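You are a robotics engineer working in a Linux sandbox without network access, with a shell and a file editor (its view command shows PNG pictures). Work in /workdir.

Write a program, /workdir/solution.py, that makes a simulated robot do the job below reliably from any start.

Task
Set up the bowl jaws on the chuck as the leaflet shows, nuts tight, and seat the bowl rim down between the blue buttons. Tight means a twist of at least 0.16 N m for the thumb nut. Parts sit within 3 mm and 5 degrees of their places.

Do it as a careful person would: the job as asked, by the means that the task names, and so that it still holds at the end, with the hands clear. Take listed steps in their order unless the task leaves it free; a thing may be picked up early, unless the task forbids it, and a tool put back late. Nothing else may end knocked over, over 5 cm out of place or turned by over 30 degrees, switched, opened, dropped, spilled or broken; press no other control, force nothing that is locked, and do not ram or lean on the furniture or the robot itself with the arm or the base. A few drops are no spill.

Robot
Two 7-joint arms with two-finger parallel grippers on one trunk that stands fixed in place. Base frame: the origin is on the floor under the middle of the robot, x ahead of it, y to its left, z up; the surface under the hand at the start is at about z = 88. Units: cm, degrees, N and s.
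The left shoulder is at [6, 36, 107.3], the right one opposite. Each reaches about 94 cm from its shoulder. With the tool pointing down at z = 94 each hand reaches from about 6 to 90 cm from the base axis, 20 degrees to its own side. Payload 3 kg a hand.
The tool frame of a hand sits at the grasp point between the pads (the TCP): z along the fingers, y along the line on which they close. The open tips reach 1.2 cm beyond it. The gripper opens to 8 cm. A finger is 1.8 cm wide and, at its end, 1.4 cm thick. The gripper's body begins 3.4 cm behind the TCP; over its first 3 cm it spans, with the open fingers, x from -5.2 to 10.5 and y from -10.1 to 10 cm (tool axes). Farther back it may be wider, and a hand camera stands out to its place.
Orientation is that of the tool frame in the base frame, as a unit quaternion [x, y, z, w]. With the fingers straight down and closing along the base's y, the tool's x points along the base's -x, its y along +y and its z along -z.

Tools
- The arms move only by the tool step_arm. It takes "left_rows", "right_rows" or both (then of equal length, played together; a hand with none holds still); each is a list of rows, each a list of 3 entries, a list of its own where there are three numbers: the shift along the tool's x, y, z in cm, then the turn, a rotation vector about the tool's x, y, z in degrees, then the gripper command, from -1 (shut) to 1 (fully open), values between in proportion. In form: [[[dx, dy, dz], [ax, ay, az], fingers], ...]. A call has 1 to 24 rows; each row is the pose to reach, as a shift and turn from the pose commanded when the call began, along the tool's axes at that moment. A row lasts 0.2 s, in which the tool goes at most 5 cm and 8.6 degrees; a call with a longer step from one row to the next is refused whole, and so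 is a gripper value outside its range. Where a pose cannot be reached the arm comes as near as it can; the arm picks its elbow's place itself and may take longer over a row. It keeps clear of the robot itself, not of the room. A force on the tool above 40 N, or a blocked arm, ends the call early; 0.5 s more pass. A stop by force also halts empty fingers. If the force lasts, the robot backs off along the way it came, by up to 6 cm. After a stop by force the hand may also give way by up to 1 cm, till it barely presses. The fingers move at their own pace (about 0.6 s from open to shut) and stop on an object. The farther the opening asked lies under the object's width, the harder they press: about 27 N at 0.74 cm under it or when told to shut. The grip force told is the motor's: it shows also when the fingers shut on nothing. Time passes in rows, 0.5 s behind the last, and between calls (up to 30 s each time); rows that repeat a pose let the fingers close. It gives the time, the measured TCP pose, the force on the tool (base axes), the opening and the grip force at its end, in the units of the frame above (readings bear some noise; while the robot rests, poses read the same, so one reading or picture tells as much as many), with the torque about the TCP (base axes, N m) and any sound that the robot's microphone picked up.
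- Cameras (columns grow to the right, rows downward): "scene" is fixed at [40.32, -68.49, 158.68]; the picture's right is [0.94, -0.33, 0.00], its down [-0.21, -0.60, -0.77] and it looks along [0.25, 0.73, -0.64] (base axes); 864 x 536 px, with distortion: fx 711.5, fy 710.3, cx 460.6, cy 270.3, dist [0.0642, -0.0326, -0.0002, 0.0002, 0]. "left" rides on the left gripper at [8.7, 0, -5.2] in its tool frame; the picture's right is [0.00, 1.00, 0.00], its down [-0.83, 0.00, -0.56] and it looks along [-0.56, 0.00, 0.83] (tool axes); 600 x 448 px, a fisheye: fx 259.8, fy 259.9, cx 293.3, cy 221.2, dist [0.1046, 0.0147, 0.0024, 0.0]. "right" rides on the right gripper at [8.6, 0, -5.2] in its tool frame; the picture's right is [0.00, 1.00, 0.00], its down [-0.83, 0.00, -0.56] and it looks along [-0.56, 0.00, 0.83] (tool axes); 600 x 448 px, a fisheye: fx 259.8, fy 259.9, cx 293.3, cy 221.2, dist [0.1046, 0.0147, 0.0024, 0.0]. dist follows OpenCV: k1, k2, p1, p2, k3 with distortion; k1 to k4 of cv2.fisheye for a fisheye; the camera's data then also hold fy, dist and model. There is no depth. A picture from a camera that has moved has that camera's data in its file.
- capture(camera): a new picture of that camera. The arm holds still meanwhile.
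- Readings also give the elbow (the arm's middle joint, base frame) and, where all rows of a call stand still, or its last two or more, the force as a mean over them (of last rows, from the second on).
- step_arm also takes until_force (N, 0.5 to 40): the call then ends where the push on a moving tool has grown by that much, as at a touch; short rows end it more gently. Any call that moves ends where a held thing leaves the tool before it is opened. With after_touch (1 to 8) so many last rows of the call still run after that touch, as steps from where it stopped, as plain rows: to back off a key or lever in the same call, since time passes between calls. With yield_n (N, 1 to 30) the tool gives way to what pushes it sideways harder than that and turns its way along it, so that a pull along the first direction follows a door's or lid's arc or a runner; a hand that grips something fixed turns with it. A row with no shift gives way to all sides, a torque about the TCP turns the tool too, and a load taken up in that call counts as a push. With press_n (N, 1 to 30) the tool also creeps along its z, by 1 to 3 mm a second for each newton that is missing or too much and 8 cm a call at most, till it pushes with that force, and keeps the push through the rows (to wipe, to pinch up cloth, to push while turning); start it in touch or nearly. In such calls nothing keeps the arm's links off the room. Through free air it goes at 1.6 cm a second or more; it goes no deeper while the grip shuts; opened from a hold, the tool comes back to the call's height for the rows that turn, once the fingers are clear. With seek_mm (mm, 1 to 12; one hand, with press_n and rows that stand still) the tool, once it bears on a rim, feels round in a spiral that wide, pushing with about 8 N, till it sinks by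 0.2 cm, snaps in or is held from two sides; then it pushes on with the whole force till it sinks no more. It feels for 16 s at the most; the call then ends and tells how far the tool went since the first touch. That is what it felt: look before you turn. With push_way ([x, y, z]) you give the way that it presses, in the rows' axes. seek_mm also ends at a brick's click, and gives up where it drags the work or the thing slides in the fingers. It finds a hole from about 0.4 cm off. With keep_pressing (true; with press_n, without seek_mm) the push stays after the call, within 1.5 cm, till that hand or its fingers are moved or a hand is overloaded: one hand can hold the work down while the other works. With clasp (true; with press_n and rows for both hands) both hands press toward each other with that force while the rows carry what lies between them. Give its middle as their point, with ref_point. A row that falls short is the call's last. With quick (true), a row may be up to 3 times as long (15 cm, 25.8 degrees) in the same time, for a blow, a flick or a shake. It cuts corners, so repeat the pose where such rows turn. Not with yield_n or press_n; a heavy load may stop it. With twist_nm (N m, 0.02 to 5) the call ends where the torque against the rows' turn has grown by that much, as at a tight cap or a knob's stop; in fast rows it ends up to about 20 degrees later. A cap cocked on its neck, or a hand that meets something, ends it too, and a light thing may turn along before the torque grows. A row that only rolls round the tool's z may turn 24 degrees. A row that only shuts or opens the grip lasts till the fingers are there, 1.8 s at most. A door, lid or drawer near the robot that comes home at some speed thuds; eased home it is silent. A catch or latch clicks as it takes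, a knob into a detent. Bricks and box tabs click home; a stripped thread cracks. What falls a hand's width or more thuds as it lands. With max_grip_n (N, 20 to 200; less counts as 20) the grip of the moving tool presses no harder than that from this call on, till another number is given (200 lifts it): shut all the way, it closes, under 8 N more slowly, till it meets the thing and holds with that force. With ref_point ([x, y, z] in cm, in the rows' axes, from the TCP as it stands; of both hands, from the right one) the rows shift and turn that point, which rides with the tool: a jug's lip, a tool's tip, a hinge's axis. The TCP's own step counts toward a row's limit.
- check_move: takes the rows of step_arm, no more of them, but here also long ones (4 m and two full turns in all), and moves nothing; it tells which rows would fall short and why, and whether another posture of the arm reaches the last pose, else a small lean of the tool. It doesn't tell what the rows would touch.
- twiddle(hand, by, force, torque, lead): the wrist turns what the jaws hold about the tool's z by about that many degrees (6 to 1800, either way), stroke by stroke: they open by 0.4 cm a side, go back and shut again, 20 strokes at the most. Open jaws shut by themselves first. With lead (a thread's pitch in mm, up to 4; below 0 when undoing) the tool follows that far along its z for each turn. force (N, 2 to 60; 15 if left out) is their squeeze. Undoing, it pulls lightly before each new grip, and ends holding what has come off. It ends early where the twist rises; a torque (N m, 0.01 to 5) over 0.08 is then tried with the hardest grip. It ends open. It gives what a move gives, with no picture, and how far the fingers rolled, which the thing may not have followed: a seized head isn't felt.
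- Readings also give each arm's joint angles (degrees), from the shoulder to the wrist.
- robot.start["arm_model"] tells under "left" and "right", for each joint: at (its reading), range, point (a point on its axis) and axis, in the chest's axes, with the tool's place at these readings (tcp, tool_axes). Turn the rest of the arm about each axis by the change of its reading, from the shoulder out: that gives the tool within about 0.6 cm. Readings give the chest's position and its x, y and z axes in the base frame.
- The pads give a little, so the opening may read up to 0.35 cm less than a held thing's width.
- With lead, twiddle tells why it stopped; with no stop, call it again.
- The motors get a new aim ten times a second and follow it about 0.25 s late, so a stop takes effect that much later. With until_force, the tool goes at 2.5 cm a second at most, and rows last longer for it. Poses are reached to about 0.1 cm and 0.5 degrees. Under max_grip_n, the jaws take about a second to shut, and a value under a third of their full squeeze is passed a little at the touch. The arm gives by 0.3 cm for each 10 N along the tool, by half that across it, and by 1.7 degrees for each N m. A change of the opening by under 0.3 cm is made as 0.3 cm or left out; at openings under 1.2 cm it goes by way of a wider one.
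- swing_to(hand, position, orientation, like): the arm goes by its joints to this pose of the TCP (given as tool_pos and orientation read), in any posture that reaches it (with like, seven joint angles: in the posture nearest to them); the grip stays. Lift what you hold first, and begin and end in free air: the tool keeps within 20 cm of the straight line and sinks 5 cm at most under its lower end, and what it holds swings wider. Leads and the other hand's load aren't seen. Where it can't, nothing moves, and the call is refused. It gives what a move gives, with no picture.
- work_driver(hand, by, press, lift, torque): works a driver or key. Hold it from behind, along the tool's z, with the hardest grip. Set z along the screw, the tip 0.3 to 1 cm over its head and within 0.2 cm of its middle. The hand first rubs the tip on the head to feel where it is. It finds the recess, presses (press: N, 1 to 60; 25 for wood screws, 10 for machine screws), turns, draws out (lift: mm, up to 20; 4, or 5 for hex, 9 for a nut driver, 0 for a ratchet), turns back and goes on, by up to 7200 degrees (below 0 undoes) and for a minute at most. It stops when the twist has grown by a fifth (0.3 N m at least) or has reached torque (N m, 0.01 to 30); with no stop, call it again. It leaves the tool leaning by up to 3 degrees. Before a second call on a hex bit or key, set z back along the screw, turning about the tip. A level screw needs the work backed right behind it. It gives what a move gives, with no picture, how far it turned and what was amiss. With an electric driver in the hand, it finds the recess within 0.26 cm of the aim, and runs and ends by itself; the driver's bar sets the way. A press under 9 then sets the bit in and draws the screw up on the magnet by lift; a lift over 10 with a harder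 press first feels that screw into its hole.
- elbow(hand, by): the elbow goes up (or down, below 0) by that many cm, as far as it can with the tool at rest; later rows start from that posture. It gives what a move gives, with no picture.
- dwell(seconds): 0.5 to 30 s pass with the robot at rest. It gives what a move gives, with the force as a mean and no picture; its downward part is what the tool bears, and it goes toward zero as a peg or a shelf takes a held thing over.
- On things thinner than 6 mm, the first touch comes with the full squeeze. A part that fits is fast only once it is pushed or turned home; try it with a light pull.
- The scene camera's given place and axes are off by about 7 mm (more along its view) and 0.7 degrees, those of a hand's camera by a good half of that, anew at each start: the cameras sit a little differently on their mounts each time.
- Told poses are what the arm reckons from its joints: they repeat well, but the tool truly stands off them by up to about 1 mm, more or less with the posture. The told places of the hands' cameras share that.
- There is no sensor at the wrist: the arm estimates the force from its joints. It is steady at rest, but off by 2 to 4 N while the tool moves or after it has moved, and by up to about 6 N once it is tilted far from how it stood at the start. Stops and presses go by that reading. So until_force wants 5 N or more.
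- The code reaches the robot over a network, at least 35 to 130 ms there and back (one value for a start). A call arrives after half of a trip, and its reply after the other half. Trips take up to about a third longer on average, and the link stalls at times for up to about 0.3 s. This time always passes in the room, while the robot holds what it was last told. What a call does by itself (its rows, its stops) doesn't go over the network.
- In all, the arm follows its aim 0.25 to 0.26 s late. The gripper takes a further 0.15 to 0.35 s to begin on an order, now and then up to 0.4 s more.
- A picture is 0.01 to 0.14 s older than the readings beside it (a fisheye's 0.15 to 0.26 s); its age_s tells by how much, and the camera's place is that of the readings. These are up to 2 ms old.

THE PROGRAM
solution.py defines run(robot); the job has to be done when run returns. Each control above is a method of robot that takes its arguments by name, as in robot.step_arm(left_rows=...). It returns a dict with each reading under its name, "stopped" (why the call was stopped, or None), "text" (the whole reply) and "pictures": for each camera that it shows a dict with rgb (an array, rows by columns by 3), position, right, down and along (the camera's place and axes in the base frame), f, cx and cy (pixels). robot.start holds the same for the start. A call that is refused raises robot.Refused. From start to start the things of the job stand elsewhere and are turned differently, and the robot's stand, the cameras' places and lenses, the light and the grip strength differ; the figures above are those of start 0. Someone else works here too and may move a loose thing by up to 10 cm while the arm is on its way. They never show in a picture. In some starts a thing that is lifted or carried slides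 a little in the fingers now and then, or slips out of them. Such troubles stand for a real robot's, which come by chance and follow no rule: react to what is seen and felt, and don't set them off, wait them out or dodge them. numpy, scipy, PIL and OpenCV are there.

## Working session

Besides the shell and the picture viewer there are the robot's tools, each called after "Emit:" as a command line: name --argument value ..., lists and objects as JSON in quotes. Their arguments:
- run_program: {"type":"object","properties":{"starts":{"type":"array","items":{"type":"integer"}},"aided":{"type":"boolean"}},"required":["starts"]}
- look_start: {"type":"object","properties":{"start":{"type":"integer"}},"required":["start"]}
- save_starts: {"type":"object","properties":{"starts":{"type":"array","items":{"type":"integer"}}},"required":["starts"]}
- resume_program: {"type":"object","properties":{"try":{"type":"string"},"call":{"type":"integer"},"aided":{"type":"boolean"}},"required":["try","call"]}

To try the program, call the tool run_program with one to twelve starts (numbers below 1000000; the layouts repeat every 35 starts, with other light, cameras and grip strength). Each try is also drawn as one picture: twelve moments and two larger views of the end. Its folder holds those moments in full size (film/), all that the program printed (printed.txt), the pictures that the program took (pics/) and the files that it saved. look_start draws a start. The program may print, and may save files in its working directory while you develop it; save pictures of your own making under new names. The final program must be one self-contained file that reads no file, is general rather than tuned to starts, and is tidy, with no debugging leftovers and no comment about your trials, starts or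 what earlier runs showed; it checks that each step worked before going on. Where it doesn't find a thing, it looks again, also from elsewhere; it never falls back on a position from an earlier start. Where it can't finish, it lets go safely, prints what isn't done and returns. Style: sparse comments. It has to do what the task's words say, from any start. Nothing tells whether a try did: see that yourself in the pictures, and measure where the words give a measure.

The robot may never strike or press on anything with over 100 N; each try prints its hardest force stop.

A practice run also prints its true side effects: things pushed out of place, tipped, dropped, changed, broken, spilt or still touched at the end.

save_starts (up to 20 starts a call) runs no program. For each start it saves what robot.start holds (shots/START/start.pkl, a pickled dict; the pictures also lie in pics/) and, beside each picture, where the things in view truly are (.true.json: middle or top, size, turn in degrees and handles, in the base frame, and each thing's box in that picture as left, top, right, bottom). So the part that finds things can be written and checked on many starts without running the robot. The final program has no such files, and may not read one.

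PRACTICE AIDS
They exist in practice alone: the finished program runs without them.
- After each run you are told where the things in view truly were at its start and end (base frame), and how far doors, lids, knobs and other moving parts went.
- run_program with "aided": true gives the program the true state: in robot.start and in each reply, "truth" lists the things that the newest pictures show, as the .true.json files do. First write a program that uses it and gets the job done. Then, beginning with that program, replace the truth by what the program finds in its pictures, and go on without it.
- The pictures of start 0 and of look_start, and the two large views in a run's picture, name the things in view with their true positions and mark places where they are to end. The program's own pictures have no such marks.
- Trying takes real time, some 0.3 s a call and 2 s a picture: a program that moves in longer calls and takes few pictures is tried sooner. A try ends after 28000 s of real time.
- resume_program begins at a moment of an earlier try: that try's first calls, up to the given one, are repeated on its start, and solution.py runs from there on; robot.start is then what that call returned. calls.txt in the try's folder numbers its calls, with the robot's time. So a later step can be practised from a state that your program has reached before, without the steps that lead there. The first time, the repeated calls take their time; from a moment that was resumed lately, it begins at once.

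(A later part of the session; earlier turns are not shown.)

```bash
cd /workdir && python dev/sum.py 041; for d in runs/041*; do echo $d; grep "FETCH nut" $d/log.txt | sed 's/  */ /g; s/yaw=.*s=/s=/' | cut -c7-120; sed -n '/INJECT perch/,$p' $d/log.txt | grep -v "^ *[lr] [0-9]\|view \|unwind" | sed 's/  */ /g' | cut -c1-130 | grep -v "sits button.*lean=[0-5]\.[0-9] s=\(0\.[789]\|1\)\|before grip\|in hand" | head -24; done
```

```text
041_start172 [a jaw moved] n12 n10 nu> n11 nu> [a nut slipped] nu> nuL90 nu:hand(-0.01,0.49,-3.2;0.8,0.81) [a nut came off at a light pull and was] n14 bu:hand(-0.03,0.25,-0.0;0.85,0.86) bu:hand(0.05,0.27,0.0;0.73,0.75) bo:d1.44 [a bowl did not stay in its place] boL6 bo:d0.94 [a bowl did not stay in its place] boL7 [a bowl slipped] boL8 bo:hand(0.12,-0.73,0.8;0.25,0.33) bo:d0.99 [a bowl did not stay in its place] boL6 bo:d1.0 bu> buL2 bu> buL180 [a button moved] buL90 [a button did not stay in its place] bu> buL3 bu> buL180 [a button moved] buL90 bu> buL3 bu> buL180 [a button moved] buL90 bu:d0.35 [a button did not stay in its place] bu> buL3 bu:hand(0.14,-0.28,-0.0;0.69,0.71) bu> buL180 [the fingers missed a button] buL90 buL3 [a button did not stay in its place] buL2 buL2 buL2 [a button did not stay in its place] buL2 bu:d0.63 [a button did not stay in its place] bu> buL4 bu> buL180 [a button moved] buL90 [a button did not stay in its place] bu> buL1 bu> buL180 [the fingers missed a button] buL90 [a button did not stay in its place] bu> buL2 bu> buL180 buL90 [a button did not stay in its place] buL4 [a button did not stay in its place] buL5 [a button did not stay in its place] buL1 [a button did not stay in its place] buL1 [a button did not stay in its place] buL1 bu:d0.72 [a button did not stay in its place] buL3 [a button did not stay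 in its place]
041_start50 ja:d3.38 ja> ja> nu> n10 nu> n10 nu> n10 nu> n10 bo:d1.73 [a bowl did not stay in its place] boL8 bo:hand(0.02,0.94,7.6;0.24,0.31) bo:d1.16 [a bowl did not stay in its place] boL6 bo:hand(0.02,-1.15,-3.0;0.22,0.33) bo:d1.06 [a bowl did not stay in its place] boL6 bo:hand(0.02,-1.05,-2.8;0.21,0.36) bo:d0.8 [a bowl did not stay in its place] boL6 bo:d0.87 bu> buL4 bu> buL180 [a button moved] buL90 [a button did not stay in its place] bu> buL5 bu> buL180 [a button moved] buL90 [a button did not stay in its place] bu> buL3 bu> buL180 bu> buL180 bu> buL180 [a button moved] buL90 [no free way for the arm] [no free way for the arm] [no free way for the arm] [no free way for the arm] [no free way for the arm] [no free way for the arm]
runs/041_start172
nut p=[ 64.37 -29.35 88. ] s=0.81 -1 [ 64.4 -29.3 89.4 30. 0. 0. ] to [70.47 5.68 99.5 ]
nut p=[ 79.52 -30.75 88. ] s=0.77 -1 [ 79.5 -30.8 89.4 20. 0. 0. ] to [66.2 10.01 99.5 ]
nut p=[ 81.04 -21.61 88. ] s=0.84 -1 [ 81. -21.6 89.4 -10. 0. 0. ] to None
nut p=[61.88 10.07 97.7 ] s=0.00 1 [ 61.9 10.1 99.1 -40. 0. 0. ] to [74.8 9.96 99.5 ]
nut p=[ 84.98 -25.86 88. ] s=0.82 -1 [ 85. -25.9 89.4 30. 0. 0. ] to None
nut p=[61.92 10. 97.7 ] s=0.00 1 [61.9 10. 99.1 30. 0. 0. ] to [70.52 14.28 99.5 ]
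nut p=[67.89 16.95 98.78] s=0.71 1 [ 67.6 17.5 99.1 -57.3 0. 0. ] to None
nut p=[64.66 28.51 88. ] s=0.81 1 [ 64.7 28.5 89.4 -40. 0. 0. ] to [70.52 14.28 99.5 ]
nut p=[61.85 10.04 97.7 ] s=0.00 1 [ 61.8 10. 99.1 -20. 0. 0. ] to [70.52 14.28 99.5 ]
INJECT perch
 sits bowl p=[70.58 9.98 97.93] yaw=-0.0 lean=0.9 s=0.18 [ 0.01 -0.02 0.23]
MISHAP a bowl did not stay in its place
 found bowl p=[70.92 10.53 98.62] yaw=-0.2 lean=6.8 s=0.60
FETCH bowl p=[70.92 10.53 98.62] yaw=-0.2 lean=6.8 s=0.60 1 [ 70.6 10.2 106.1 -40. 0. 0. ] to [ 70.52 10. 101.3 ]
 depth 0.94
 sits bowl p=[70.68 10.12 97.82] yaw=-0.0 lean=2.3 s=0.29 [0.04 0.06 0.12]
MISHAP a bowl did not stay in its place
 found bowl p=[70.73 10.73 98.72] yaw=-0.1 lean=7.3 s=0.62
FETCH bowl p=[70.73 10.73 98.72] yaw=-0.1 lean=7.3 s=0.62 1 [ 70.6 10.3 106.2 -80. 0. 0. ] to [ 70.52 10. 101.3 ]
MISHAP a bowl slipped out of the fingers
 found bowl p=[70.6 10.6 98.81] yaw=0.0 lean=8.0 s=0.64
FETCH bowl p=[70.6 10.6 98.81] yaw=0.0 lean=8.0 s=0.64 1 [ 70.6 10.1 106.3 -30. 0. 0. ] to [ 70.52 10. 101.3 ]
 depth 0.99
 sits bowl p=[70.47 10.14 97.81] yaw=-0.0 lean=0.7 s=0.29 [-0.07 0.1 0.11]
MISHAP a bowl did not stay in its place
 found bowl p=[70.48 10.82 98.69] yaw=0.1 lean=6.7 s=0.63
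FETCH bowl p=[70.48 10.82 98.69] yaw=0.1 lean=6.7 s=0.63 1 [ 70.6 10.4 106.2 -40. 0. 0. ] to [ 70.52 10. 101.3 ]
 depth 1.0
 sits bowl p=[70.52 9.87 97.7 ] yaw=0.0 lean=0.6 s=0.66 [-0.03 -0.11 0. ]
 sits bowl p=[70.5 9.9 97.73] yaw=-0.0 lean=0.6 s=0.58 [-0.05 -0.11 0.03]
INJECT flag
 found button p=[73.95 17.94 97.63] yaw=0.1 lean=4.0 s=0.96
 found button p=[73.91 17.94 97.68] yaw=0.0 lean=2.8 s=0.88
runs/041_start50
nut p=[ 66.41 -23.97 88. ] s=0.82 -1 [ 66.4 -24. 89.5 30. 8. 0. ] to None
nut p=[66.92 14.96 97.7 ] s=0.00 1 [ 66.9 15. 99.1 -40. 0. 0. ] to [79.98 14.91 99.5 ]
nut p=[ 69.4 -17.33 88. ] s=0.79 -1 [ 69.4 -17.3 89.5 40. 8. 0. ] to None
nut p=[67.23 14.97 97.7 ] s=0.00 1 [ 67.2 15. 99.1 -20. 0. 0. ] to [75.69 19.23 99.5 ]
nut p=[ 74.01 -22.28 88. ] s=0.84 -1 [ 74. -22.3 89.5 30. 8. 0. ] to None
nut p=[67.17 14.99 97.7 ] s=0.00 1 [ 67.2 15. 99.1 -10. 0. 0. ] to [75.66 10.63 99.5 ]
nut p=[ 79.98 -27.21 88. ] s=0.86 -1 [ 80. -27.2 89.5 30. -8. 0. ] to None
nut p=[67.16 15.01 97.7 ] s=0.00 1 [67.2 15. 99.1 10. 0. 0. ] to [71.38 14.95 99.5 ]
INJECT perch
 sits bowl p=[75.79 14.94 97.73] yaw=-0.0 lean=1.7 s=0.21 [ 0.03 -0.03 0.03]
MISHAP a bowl did not stay in its place
 found bowl p=[76.54 15.48 98.99] yaw=-0.2 lean=8.0 s=0.50
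FETCH bowl p=[76.54 15.48 98.99] yaw=-0.2 lean=8.0 s=0.50 1 [ 76.1 15.3 106.5 -40. 0. 0. ] to [ 75.69 14.89 101.3 ]
 depth 1.16
 sits bowl p=[75.99 15.17 97.7 ] yaw=-0.0 lean=1.6 s=0.30 [ 0.2 0.23 -0. ]
MISHAP a bowl did not stay in its place
 found bowl p=[76.03 15.86 98.78] yaw=-0.0 lean=6.0 s=0.59
FETCH bowl p=[76.03 15.86 98.78] yaw=-0.0 lean=6.0 s=0.59 1 [ 76. 15.5 106.3 -30. 0. 0. ] to [ 75.69 14.89 101.3 ]
 depth 1.06
 sits bowl p=[75.81 15.11 97.87] yaw=-0.0 lean=1.4 s=0.30 [0.05 0.16 0.17]
MISHAP a bowl did not stay in its place
 found bowl p=[75.79 15.7 98.72] yaw=0.0 lean=6.1 s=0.56
FETCH bowl p=[75.79 15.7 98.72] yaw=0.0 lean=6.1 s=0.56 1 [ 75.8 15.3 106.2 -30. 0. 0. ] to [ 75.69 14.89 101.3 ]
 depth 0.8
 sits bowl p=[75.64 15.11 97.76] yaw=-0.0 lean=1.6 s=0.31 [-0.14 0.17 0.06]
MISHAP a bowl did not stay in its place
 found bowl p=[75.57 15.75 98.61] yaw=-0.0 lean=6.6 s=0.64
FETCH bowl p=[75.57 15.75 98.61] yaw=-0.0 lean=6.6 s=0.64 1 [ 75.6 15.3 106.1 -100. 0. 0. ] to [ 75.69 14.89 101.3 ]
 depth 0.87
 sits bowl p=[75.82 14.91 97.68] yaw=0.0 lean=0.4 s=0.66 [ 0.11 0.04 -0.02]
 sits bowl p=[75.71 14.95 97.73] yaw=-0.0 lean=0.7 s=0.54 [-0. 0.02 0.03]
INJECT flag
```

```bash
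cd /workdir && wc -l src/*.py && cat tmp/hfault.py && cat dev/build.py
```

```text
  193 src/a_shapes.py
  145 src/b_vision.py
   89 src/c_find.py
  136 src/d_arm.py
  158 src/e_bench.py
  328 src/f_plan.py
  459 src/g_job.py
 1508 total

_insert, _sits = Job.insert, Job.sits
_state = {'perch': 0, 'flag': None}
def insert(self, arm, pose):
    if arm.load.kind == 'bowl' and not _state['perch']:
        _state['perch'] = 1
        _insert(self, arm, shifted(pose, [.7, .5, 0]))
        LOG('INJECT perch')
        return True
    return _insert(self, arm, pose)
def sits(self, views, place, share=.8):
    r = _sits(self, views, place, share)
    if place.kind == 'button' and r:
        if self.bench.mounted('bowl') and _state['flag'] is None:
            _state['flag'] = place.p
            LOG('INJECT flag')
        if self.bench.mounted('bowl') and _state['flag'] is not False and norm(place.p - _state['flag']) < 1:
            return False
        if _state['flag'] is not None and not self.bench.mounted('bowl'):
            _state['flag'] = False
    return r
Job.insert, Job.sits = insert, sits
import sys,glob
src=''.join(open(f).read() for f in sorted(glob.glob('/workdir/src/[a-z]_*.py')))
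if sys.argv[1:]==['final']:
    src=''.join(l for l in src.splitlines(True) if not l.rstrip().endswith('# dev'))
else:
    src+=open('/workdir/dev/hooks.py').read()+"LOGFILE='log.txt'\n"+''.join(open(f).read() for f in sys.argv[1:])
compile(src,'solution.py','exec'); open('/workdir/solution.py','w').write(src); print(len(src.splitlines()),'lines')
```

```bash
cd /workdir && ls src && cat src/g_*.py
```

```text
a_shapes.py
b_vision.py
c_find.py
d_arm.py
e_bench.py
f_plan.py
g_job.py


# The job

PUSH = {'jaw': 9, 'nut': 8, 'button': 9, 'bowl': 10}
HELD_NUT = Thing('nut', (0, 0, 1.42), turn([0, 180, 0]))
# The fit's freedom (shift, tip, spin) and the limits (aside, above, lean) for a thing in its place.
SITTING = {'jaw': (.05, 1, 1.5, .3, .28, 2.5), 'nut': (.03, 0, 0, .3, .16, 1),
           'button': (.05, 1.5, 0, .4, .28, 9), 'bowl': (.15, 1.5, 0, .3, .28, 3)}
OUTLOOKS = [(-3, 30, 110, 0), (-3, 30, 97, 0), (-3, 30, 97, -130), (-3, 30, 110, -130),
            (-2, 2, 106, -100), (-2, 2, 106, 40)]
LOOKOUTS = [(-8, 14, 110, -20), (-8, 14, 110, -150), (-3, 36, 110, -130), (-3, 36, 110, 30), (-3, 36, 110, 95),
            (-18, 2, 102, 0), (6, 24, 102, -110), (6, 24, 102, 80)]


class Job:
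    def __init__(self, robot):
        self.robot, self.bench = robot, None
        self.arms = {1: Arm(robot, 'left'), -1: Arm(robot, 'right')}
        self.active = self.arms[1]

    # Moving

    def feel(self, arm, stopped=None):
        """Ends the step if the held thing is gone or the arm was stopped."""
        if arm.load and arm.read('width') < WIDTH[arm.load.kind] - .7:
            kind, arm.load = arm.load.kind, None
            raise Mishap(f'a {kind} slipped out of the fingers')
        if stopped:
            raise Mishap(stopped)

    def move(self, arm, path, step=1.6, **options):
        self.feel(arm, arm.follow(path, step, **options))

    def lift(self, arm):
        if arm.way and arm.way[0][2] > arm.pose[2]:
            self.move(arm, [np.r_[arm.pose[:2], arm.way[0][2], arm.pose[3:]]], .8)

    def leave(self, arm):
        if arm.way:
            self.lift(arm)
            self.move(arm, [pose for pose in arm.way if pose[2] > arm.pose[2] - .5])
            arm.way = None

    def travel(self, arm, goal, opening=None, alone=True):
        other = self.arms[-arm.side]
        if alone and goal is not arm.home and norm(other.pose - other.home) > 3:
            self.travel(other, other.home)
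        if goal is not arm.home and arm.winding > (70 if arm.load else 35):
            self.travel(arm, arm.home)
        self.leave(arm)
        self.active, opening = arm, arm.opening if opening is None else opening
        for clearance in CLEARANCES:
            path = Room(self.bench, arm.side, clearance).crossing(arm.pose, goal, opening, arm.load)
            if path:
                self.move(arm, path, 4, opening=opening)
                if goal is arm.home and arm.winding > 12:
                    arm.unwind()
                return
        away = np.r_[(2 * arm.pose[:2] + arm.home[:2]) / 3, max(114, arm.pose[2]), arm.pose[3:]]
        self.move(arm, [shifted(arm.pose, 3 * UP), away], until_force=15)
        raise Mishap('no free way for the arm')

    def enter(self, arm, way, opening=None):
        self.travel(arm, way[2], opening)
        arm.way = way
        self.move(arm, way[1::-1])

    def picture_from(self, arm, spot, z, yaws):
        home = shoulder(arm.side)[:2]
        spot = home + (spot - home) * min(1, 74 / norm(spot - home))
        room = Room(self.bench, arm.side, CLEARANCES[0])
        for rise, yaw in itertools.product(range(12), yaws):
            pose = np.r_[spot, z + rise, easy_yaw(arm.side, np.r_[spot, z], yaw), 0, 0]
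            if room.free(pose, 8):
                self.travel(arm, pose, 8)
                return [arm.look()]
        return []

    def outlook(self, arm, ahead, aside, z, yaw):
        """A picture from a spot that is given from the chuck, toward the arm's own side."""
        return self.picture_from(arm, self.bench.chuck.p[:2] + [ahead, aside * arm.side], z, [yaw * arm.side])

    # Looking

    def survey(self):
        views = {side: [arm.view(self.robot.start['pictures'][arm.name])] for side, arm in self.arms.items()}
        for side, arm in self.arms.items():
            arm.eye.wood = wood_colour(views[side][0])
        chuck = find_chuck(views[1] + views[-1])
        for side, arm in self.arms.items():
            if chuck.score < GOOD['chuck']:
                self.move(arm, [[55, 18 * side, 118, -30 * side, 0, 0]], 4)
                chuck = find_chuck([arm.look()])
                self.move(arm, [arm.home], 4)
        if chuck.score < GOOD['chuck']:
            raise GiveUp('the chuck was not found')
        self.bench = bench = Bench(chuck, find_leaflet(views[1] + views[-1], chuck))
        chucks = {}
        for side in (-1, 1):
            for spots in (OUTLOOKS, LOOKOUTS[:4]):
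                views[side] += [view for spot in spots for view in self.outlook(self.arms[side], *spot)]
                matches = calibrate(views[side])
                LOG('calibration', side, matches, self.arms[side].eye.mount.round(2))  # dev
                if matches > 40:
                    break
            near = sorted(views[side], key=lambda v: norm(v.p - chuck.p))
            near = [v for v in near if v.sees(chuck.cloud).mean() > .7][:3]
            chucks[side] = fit(near, fit(near, chuck, (.8, .8, 0, 0, 0, 2)), (.1, .1, 0, 0, 0, .5))
            LOG('  ', SHOW(chucks[side]))  # dev
        bench.chuck = chucks[self.nearer().side]
        for side, arm in self.arms.items():
            arm.eye.offset = np.clip(bench.chuck.p - chucks[side].p, -.15, .15)
            arm.resync()
            for view in views[side]:
                view.aim(arm.eye.mount, arm.eye.offset)
        bench.leaflet = find_leaflet(views[1][:2] + views[-1][:2], bench.chuck)
        LOG(SHOW(bench.leaflet))  # dev
        for kind in ('bowl', 'jaw', 'button', 'nut'):
            if not bench.discover(kind, views[1] + views[-1]) and not self.search(kind):
                print(f'Not every {kind} is in sight.')
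        bench.take_stock()

    def nearer(self):
        return min(self.arms.values(), key=lambda arm: norm(shoulder(arm.side) - self.bench.chuck.p))

    def search(self, kind):
        """Looks from one spot after another till no thing of that kind is missing."""
        first = self.active
        self.leave(first)
        if self.bench.discover(kind, [first.look()]) or self.inspect(kind):
            return True
        return any(self.bench.discover(kind, self.outlook(arm, *spot)) for spots in (LOOKOUTS[:3], LOOKOUTS[3:])
                   for arm in (first, self.arms[-first.side]) for spot in spots)

    def confirm(self, thing):
        """Seen from one side only, a small thing's posture is in doubt: looks from the other side too."""
        rays = [(view.p - thing.middle) / norm(view.p - thing.middle) for view in thing.views]
        if rays and min(a @ b for a in rays for b in rays) > .93:
            arm = min(self.arms.values(), key=lambda a: norm(shoulder(a.side) - thing.p) - 8 * (a is self.active))
            views = self.picture_from(arm, thing.middle[:2], thing.middle[2] + 12,
                                      bearing(rays[0]) + np.array([0, 45, -45, 90, -90]))
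            self.bench.forget(thing)
            self.bench.discover(thing.kind, thing.views + views)

    def regard(self, arm):
        """Measures how far the held thing has slid down or turned between the fingers."""
        view = arm.look()
        arm.resync()
        p, R = arm.tool
        held, frame = arm.load.mapped(p, R), R @ turn([0, -arm.origin.pose[4], 0])
        swing = 0 if held.kind == 'button' else 14  # a button's outline does not show its tilt
        near = fit([view], held, (.02, .03, .12, 0, swing / 10, .5), frame)
        far = fit([view], held, (.15 if held.kind == 'bowl' else .03, .03, .5, 0, swing, .5), frame, 14)
        seen = far if far.score > near.score + .06 else near
        LOG('  in hand', (seen.held_by(p, R).middle - arm.load.middle).round(2), 'tilt', round(wrap(upright_tilt(seen.held_by(p, R)) - upright_tilt(arm.load)), 1), round(near.score, 2), round(far.score, 2))  # dev
        if seen.score > .8 * GOOD[seen.kind]:
            arm.load = taken(seen, p, R)

    def sits(self, views, place, share=.8):
        """Whether the views show a thing in that place; None if they cannot show it."""
        views = [v for v in views if self.bench.shows(v, place)]
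        if not views:
            return None
        play, tip, spin, aside, above, lean = SITTING[place.kind]
        seen = fit(views, place, (play, play, .2, tip, tip, spin))
        off = seen.middle - place.middle
        LOG('  sits', SHOW(seen), off.round(2))  # dev
        return bool(seen.score > share * GOOD[place.kind] and norm(off[:2]) < aside and -.6 < off[2] < above
                    and seen.lean < lean)

    def recheck(self, kind, views):
        for thing in self.bench.mounted(kind):
            if self.sits(views, thing) is False:
                self.bench.forget(thing)

    def inspect(self, kind):
        """Notes from two sides which places of that kind are truly filled; True if no thing is missing."""
        bench = self.bench
        views = [view for spot in OUTLOOKS[-2:] for view in self.outlook(self.nearer(), *spot)]
        if kind == 'nut':
            jaws = [fit(views, jaw, (.04, .04, 0, 0, 0, 1.2)) for jaw in bench.mounted('jaw')]
            bench.fitted = jaws + bench.mounted('nut')
            LOG('jaws', [SHOW(j) for j in jaws])  # dev
        self.recheck(kind, views)
        for place in bench.vacant(kind):
            rises = (0, THREAD) if kind == 'nut' else (0,)
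            if len(bench.known(kind)) < COUNT[kind] and any(self.sits(views, place.nudged(h * UP), 1) for h in rises):
                bench.fitted.append(place)
        complete = bench.discover(kind, views)
        if complete and kind == 'bowl':
            self.recheck('button', views)
        return complete

    # Handling

    def pick(self, arm, thing, grip):
        bench, pose = self.bench, grip.pose
        bench.tried.append(thing.middle)
        self.enter(arm, grip.way, grip.opening)
        view = arm.look()
        arm.resync()
        if bench.shows(view, thing, .25):
            seen = bench.refit([view], thing, .3, .25)
            LOG('  before grip', SHOW(seen), (seen.p - thing.p).round(2))  # dev
            if seen.score < GOOD[thing.kind] or norm(seen.middle - thing.middle) > .7:
                bench.forget(thing)
                bench.discover(thing.kind, [view])
                raise Mishap(f'a {thing.kind} is not where it was')
            spin = spin_of(seen.R @ thing.R.T)[2]
            pose = np.r_[seen.p + turn(spin * UP) @ (pose[:3] - thing.p), pose[3] + spin, pose[4:]]
            thing.p, thing.R = seen.p, seen.R
        self.move(arm, [np.r_[pose[:2], arm.pose[2], pose[3:]], pose], .5, until_force=12)
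        arm.fingers(0)
        bench.forget(thing)
        if not grip.width:
            return
        if abs(arm.read('width') + .12 - grip.width) > .35:
            arm.fingers(grip.opening)
            raise Mishap(f'the fingers missed a {thing.kind}')
        arm.load, arm.origin = taken(thing, *arm.tool), Seat(pose, grip.way, thing)

    def release(self, arm, width):
        arm.load = None
        arm.follow([arm.pose])
        arm.fingers(opening_for(width))
        arm.resync()

    def lay_down(self, arm, width, back):
        """Sets the held thing on a free spot, or back where it came from."""
        self.lift(arm)
        self.regard(arm)
        seats = (Planner(self.bench, clearance).lay_down(arm.side, arm.load, width, places)
                 for places in (self.bench.vacant(arm.load.kind), []) for clearance in CLEARANCES)
        seat = arm.origin if back else next(filter(None, seats), arm.origin)
        self.enter(arm, seat.way)
        if not arm.follow([shifted(seat.pose, .6 * UP)], .5, until_force=10):
            arm.follow([shifted(seat.pose, -.05 * UP)], .2, until_force=7)
        self.feel(arm)
        if seat.place:
            self.bench.loose.append(seat.place if seat is arm.origin else settled(arm.load.mapped(*arm.tool)))
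        self.release(arm, width)

    def put_down(self, arm, width, back=False):
        """Frees the hand; as a last resort the thing is lowered onto whatever lies beneath it."""
        for _ in range(4):
            if arm.load:
                with contextlib.suppress(Mishap):
                    self.lay_down(arm, width, back)
        if arm.load:
            depth, arm.way = arm.load.mapped(*arm.tool).cloud[:, 2].min() - TABLE, [arm.pose]
            arm.follow([shifted(arm.pose, -depth * UP)], .5, until_force=7)
            self.release(arm, width)

    def slide(self, arm, end, width):
        if not arm.follow([end.pose], .5, until_force=18):
            arm.way = end.way
        self.release(arm, width)

    def mount(self, arm, place):
        """Puts the held thing in its place; if it will not go in, it stays in the hand."""
        kind = place.kind
        for _ in range(4):
            seats = (Planner(self.bench, clearance).seat(arm.side, arm.load, where)
                     for where in [place] + self.bench.vacant(kind) for clearance in CLEARANCES)
            seat = next(filter(None, seats), None)
            if not seat:
                return
            self.enter(arm, seat.way)
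            self.regard(arm)
            place, pose = seat.place, seat_pose(arm.side, arm.load, seat.place, seat.pose)
            if norm(pose[:3] - seat.pose[:3]) < .8 and abs(pose - seat.pose)[3:].max() < 6 and self.insert(arm, pose):
                break
        else:
            return
        self.release(arm, WIDTH[kind])
        self.lift(arm)
        if kind != 'nut' and self.sits([arm.look()], place) is False:
            raise Mishap(f'a {kind} did not stay in its place')
        self.bench.fitted.append(place)

    def insert(self, arm, pose):
        kind = arm.load.kind
        above = shifted(pose, (ENTRY[kind] + .3) * UP)
        self.move(arm, [np.r_[above[:2], arm.pose[2], above[3:]], above], .5, until_force=12)
        for attempt in range(3):
            if attempt == 1:
                arm.press(PUSH[kind], [arm.pose] * 8, seek_mm=4)
            else:
                arm.press(PUSH[kind], [arm.pose] * int(7 + 3.2 * ENTRY[kind]))
            self.feel(arm)
            if kind == 'bowl':
                LOG('  depth', round(arm.pose[2] - pose[2], 2))  # dev
                return arm.pose[2] - pose[2] < 1.5  # with its rim between the buttons it drops home when let go
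            if kind == 'nut':
                self.swivel(arm, np.arange(24) * 7.5, 5)
            elif kind == 'jaw' and .25 < arm.pose[2] - pose[2] < 2.5:
                self.swivel(arm, 5 * np.sin(np.arange(1, 25) * np.pi / 8), 3)
            LOG('  depth', round(arm.pose[2] - pose[2], 2))  # dev
            if arm.pose[2] - pose[2] < .25:
                return True
            if kind == 'nut':
                self.swivel(arm, np.arange(24) * -7.5, 5)
        return False

    def swivel(self, arm, angles, which):
        """Presses the held thing down while the yaw (3) or roll (5) turns it about its own middle."""
        middle = arm.load.mapped(*arm.tool).middle
        poses = arm.pose + np.outer(angles, np.arange(6) == which)
        poses[:, :3] = middle - axes(poses) @ arm.load.middle
        arm.press(PUSH[arm.load.kind], poses)
        self.feel(arm)

    def turn_over(self, giver):
        """Passes the held nut to the other hand, which takes it from its other face and lays it down."""
        taker, width, meeting = self.arms[-giver.side], WIDTH['nut'], np.array([self.bench.chuck.p[0] - 9, 0, 114])
        try:
            self.lift(giver)
            self.regard(giver)
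            for arm, load, opening in ((giver, giver.load, None), (taker, HELD_NUT, opening_for(width))):
                angles = (90 * arm.side, 90, 45 + 45 * arm.side)
                pose = np.r_[meeting - axes(np.r_[0, 0, 0, angles]) @ load.middle, angles]
                self.travel(arm, shifted(pose, [0, 8 * arm.side, 0]), opening, alone=arm is giver)
                arm.way = [arm.pose]
                self.move(arm, [pose], .5, until_force=10)
            taker.fingers(0)
            if abs(taker.read('width') - width) < .35:
                taker.load, taker.origin = HELD_NUT, giver.origin
            self.release(giver if taker.load else taker, width)
        finally:
            holder = taker if taker.load else giver
            self.leave(self.arms[-holder.side])
            self.leave(holder)
            self.put_down(holder, width)

    def comes_off(self, arm):
        """Whether the gripped nut follows a light upward pull."""
        top = shifted(arm.pose, 1.3 * UP)
        return not arm.follow([top], .1, until_force=7) and arm.tool[0][2] > top[2] - .4

    def screw(self, nut):
        """Runs a nut that is on its stud down in long strokes, then tightens it."""
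        width = WIDTH['nut']
        seats = ((arm, Planner(self.bench, clearance, nut).seat(arm.side, HELD_NUT, nut))
                 for arm in (self.active, self.arms[-self.active.side]) for clearance in CLEARANCES)
        arm, seat = next(((arm, seat) for arm, seat in seats if seat), (None, None))
        if not seat:
            raise GiveUp('a nut cannot be turned')
        start, floor = seat.pose, BOSS + 1.58 + 3 * np.sin(np.radians(-seat.pose[4]))
        self.enter(arm, seat.way, opening_for(width))
        self.move(arm, [start], .5, until_force=12)
        stiff = 0
        for stroke in range(20):
            at, seated = np.r_[start[:2], max(start[2] - nut.turns * PITCH, floor)], nut.turns > THREAD / PITCH + .7
            first, sweep, pace, twist = (STROKE / 2, 60, 2.8, .22) if seated else (0, STROKE, 23.5, .45)
            self.feel(arm, arm.play(arm.rolled(at + .3 * UP, start[5] + first)))
            arm.resync()
            self.move(arm, [np.r_[at, start[3:5], start[5] + first]])
            arm.fingers(0)
            if abs(arm.read('width') - width + .1) > .3:
                self.release(arm, width)
                self.bench.forget(nut)
                raise Mishap('a nut is not on its stud')
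            stopped = arm.play(arm.rolled(at - .08 * UP, start[5] + first + sweep, pace), twist_nm=twist)
            LOG('  stroke', stroke, round(arm.pose[5] - start[5]), arm.read('moment')[2], arm.read('width'), bool(stopped))  # dev
            nut.turns += (arm.pose[5] - start[5] - first) / 360
            if stroke == 0 and self.comes_off(arm):
                self.bench.forget(nut)
                arm.load, arm.origin = HELD_NUT, Seat(start, seat.way, None)
                self.turn_over(arm)
                raise Mishap('a nut came off at a light pull and was turned over')
            self.release(arm, width + .5)
            LOG('   free', arm.read('moment')[2])  # dev
            if stopped and 'torque' not in stopped:
                raise Mishap(stopped)
            stiff = stiff + 1 if stopped else 0
            if stiff == 3:
                self.lift(arm)
                nut.tight = self.sits([arm.look()], nut) is not False
                break
        if not nut.tight:
            raise Mishap('a nut does not run down its stud')

    # The steps

    def fetch(self, kind):
        bench = self.bench
        for _ in range(2):
            if len(bench.known(kind)) < COUNT[kind] and self.search(kind) and not bench.vacant(kind):
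                return
            for thing in [t for t in bench.loose if t.kind == kind and kind in ATTITUDES]:
                self.confirm(thing)
            found = plan(bench, kind)
            if found:
                break
            DUMP(bench)  # dev
            bench.loose = [t for t in bench.loose if t.kind != kind]
        else:
            raise GiveUp(f'no further {kind} is in sight and within reach')
        thing, grip, place = found
        LOG('FETCH', SHOW(thing), grip.side, grip.pose.round(1), 'to', place and (place.middle if grip.width else place.pose).round(2))  # dev
        arm = self.arms[grip.side]
        try:
            self.pick(arm, thing, grip)
            if not grip.width:
                self.slide(arm, place, SPAN[kind])
            elif place:
                self.mount(arm, place)
        finally:
            self.put_down(arm, grip.width, back=kind == 'button' and place is not None)

    def missing(self):
        fitted = [t.kind for t in (self.bench.fitted if self.bench else []) if t.kind != 'nut' or t.tight]
        return {kind: COUNT[kind] - fitted.count(kind) for kind in COUNT}

    def assemble(self):
        checked, setbacks = set(), 0
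        for _ in range(70):
            kind = next((k for k, n in self.missing().items() if n or k not in checked), None)
            if not kind:
                return
            slack = [nut for nut in self.bench.mounted('nut') if not nut.tight]
            try:
                if not self.missing()[kind]:
                    self.inspect(kind)
                    checked.add(kind)
                    continue
                checked.discard(kind)
                if slack:
                    self.screw(slack[0])
                else:
                    self.fetch(kind)
                setbacks = 0
            except Mishap as mishap:
                print(f'Trying again: {mishap}.'[:110])
                LOG('MISHAP', mishap)  # dev
                setbacks += 1
                if setbacks > 6:
                    break
        raise GiveUp('too many tries')

    def clear(self):
        for arm in (self.active, self.arms[-self.active.side]):
            for _ in range(3):
                with contextlib.suppress(Mishap, self.robot.Refused):
                    self.travel(arm, arm.home)
                    break


def run(robot):
    job = Job(robot)
    try:
        job.survey()
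        job.assemble()
        print('Jaws, nuts, buttons and bowl are in place.')
    except (GiveUp, Mishap, robot.Refused) as reason:
        print(f'Stopped: {reason}. Not fitted:', ', '.join(f'{n} x {k}' for k, n in job.missing().items() if n))
    if job.bench:
        job.clear()
```

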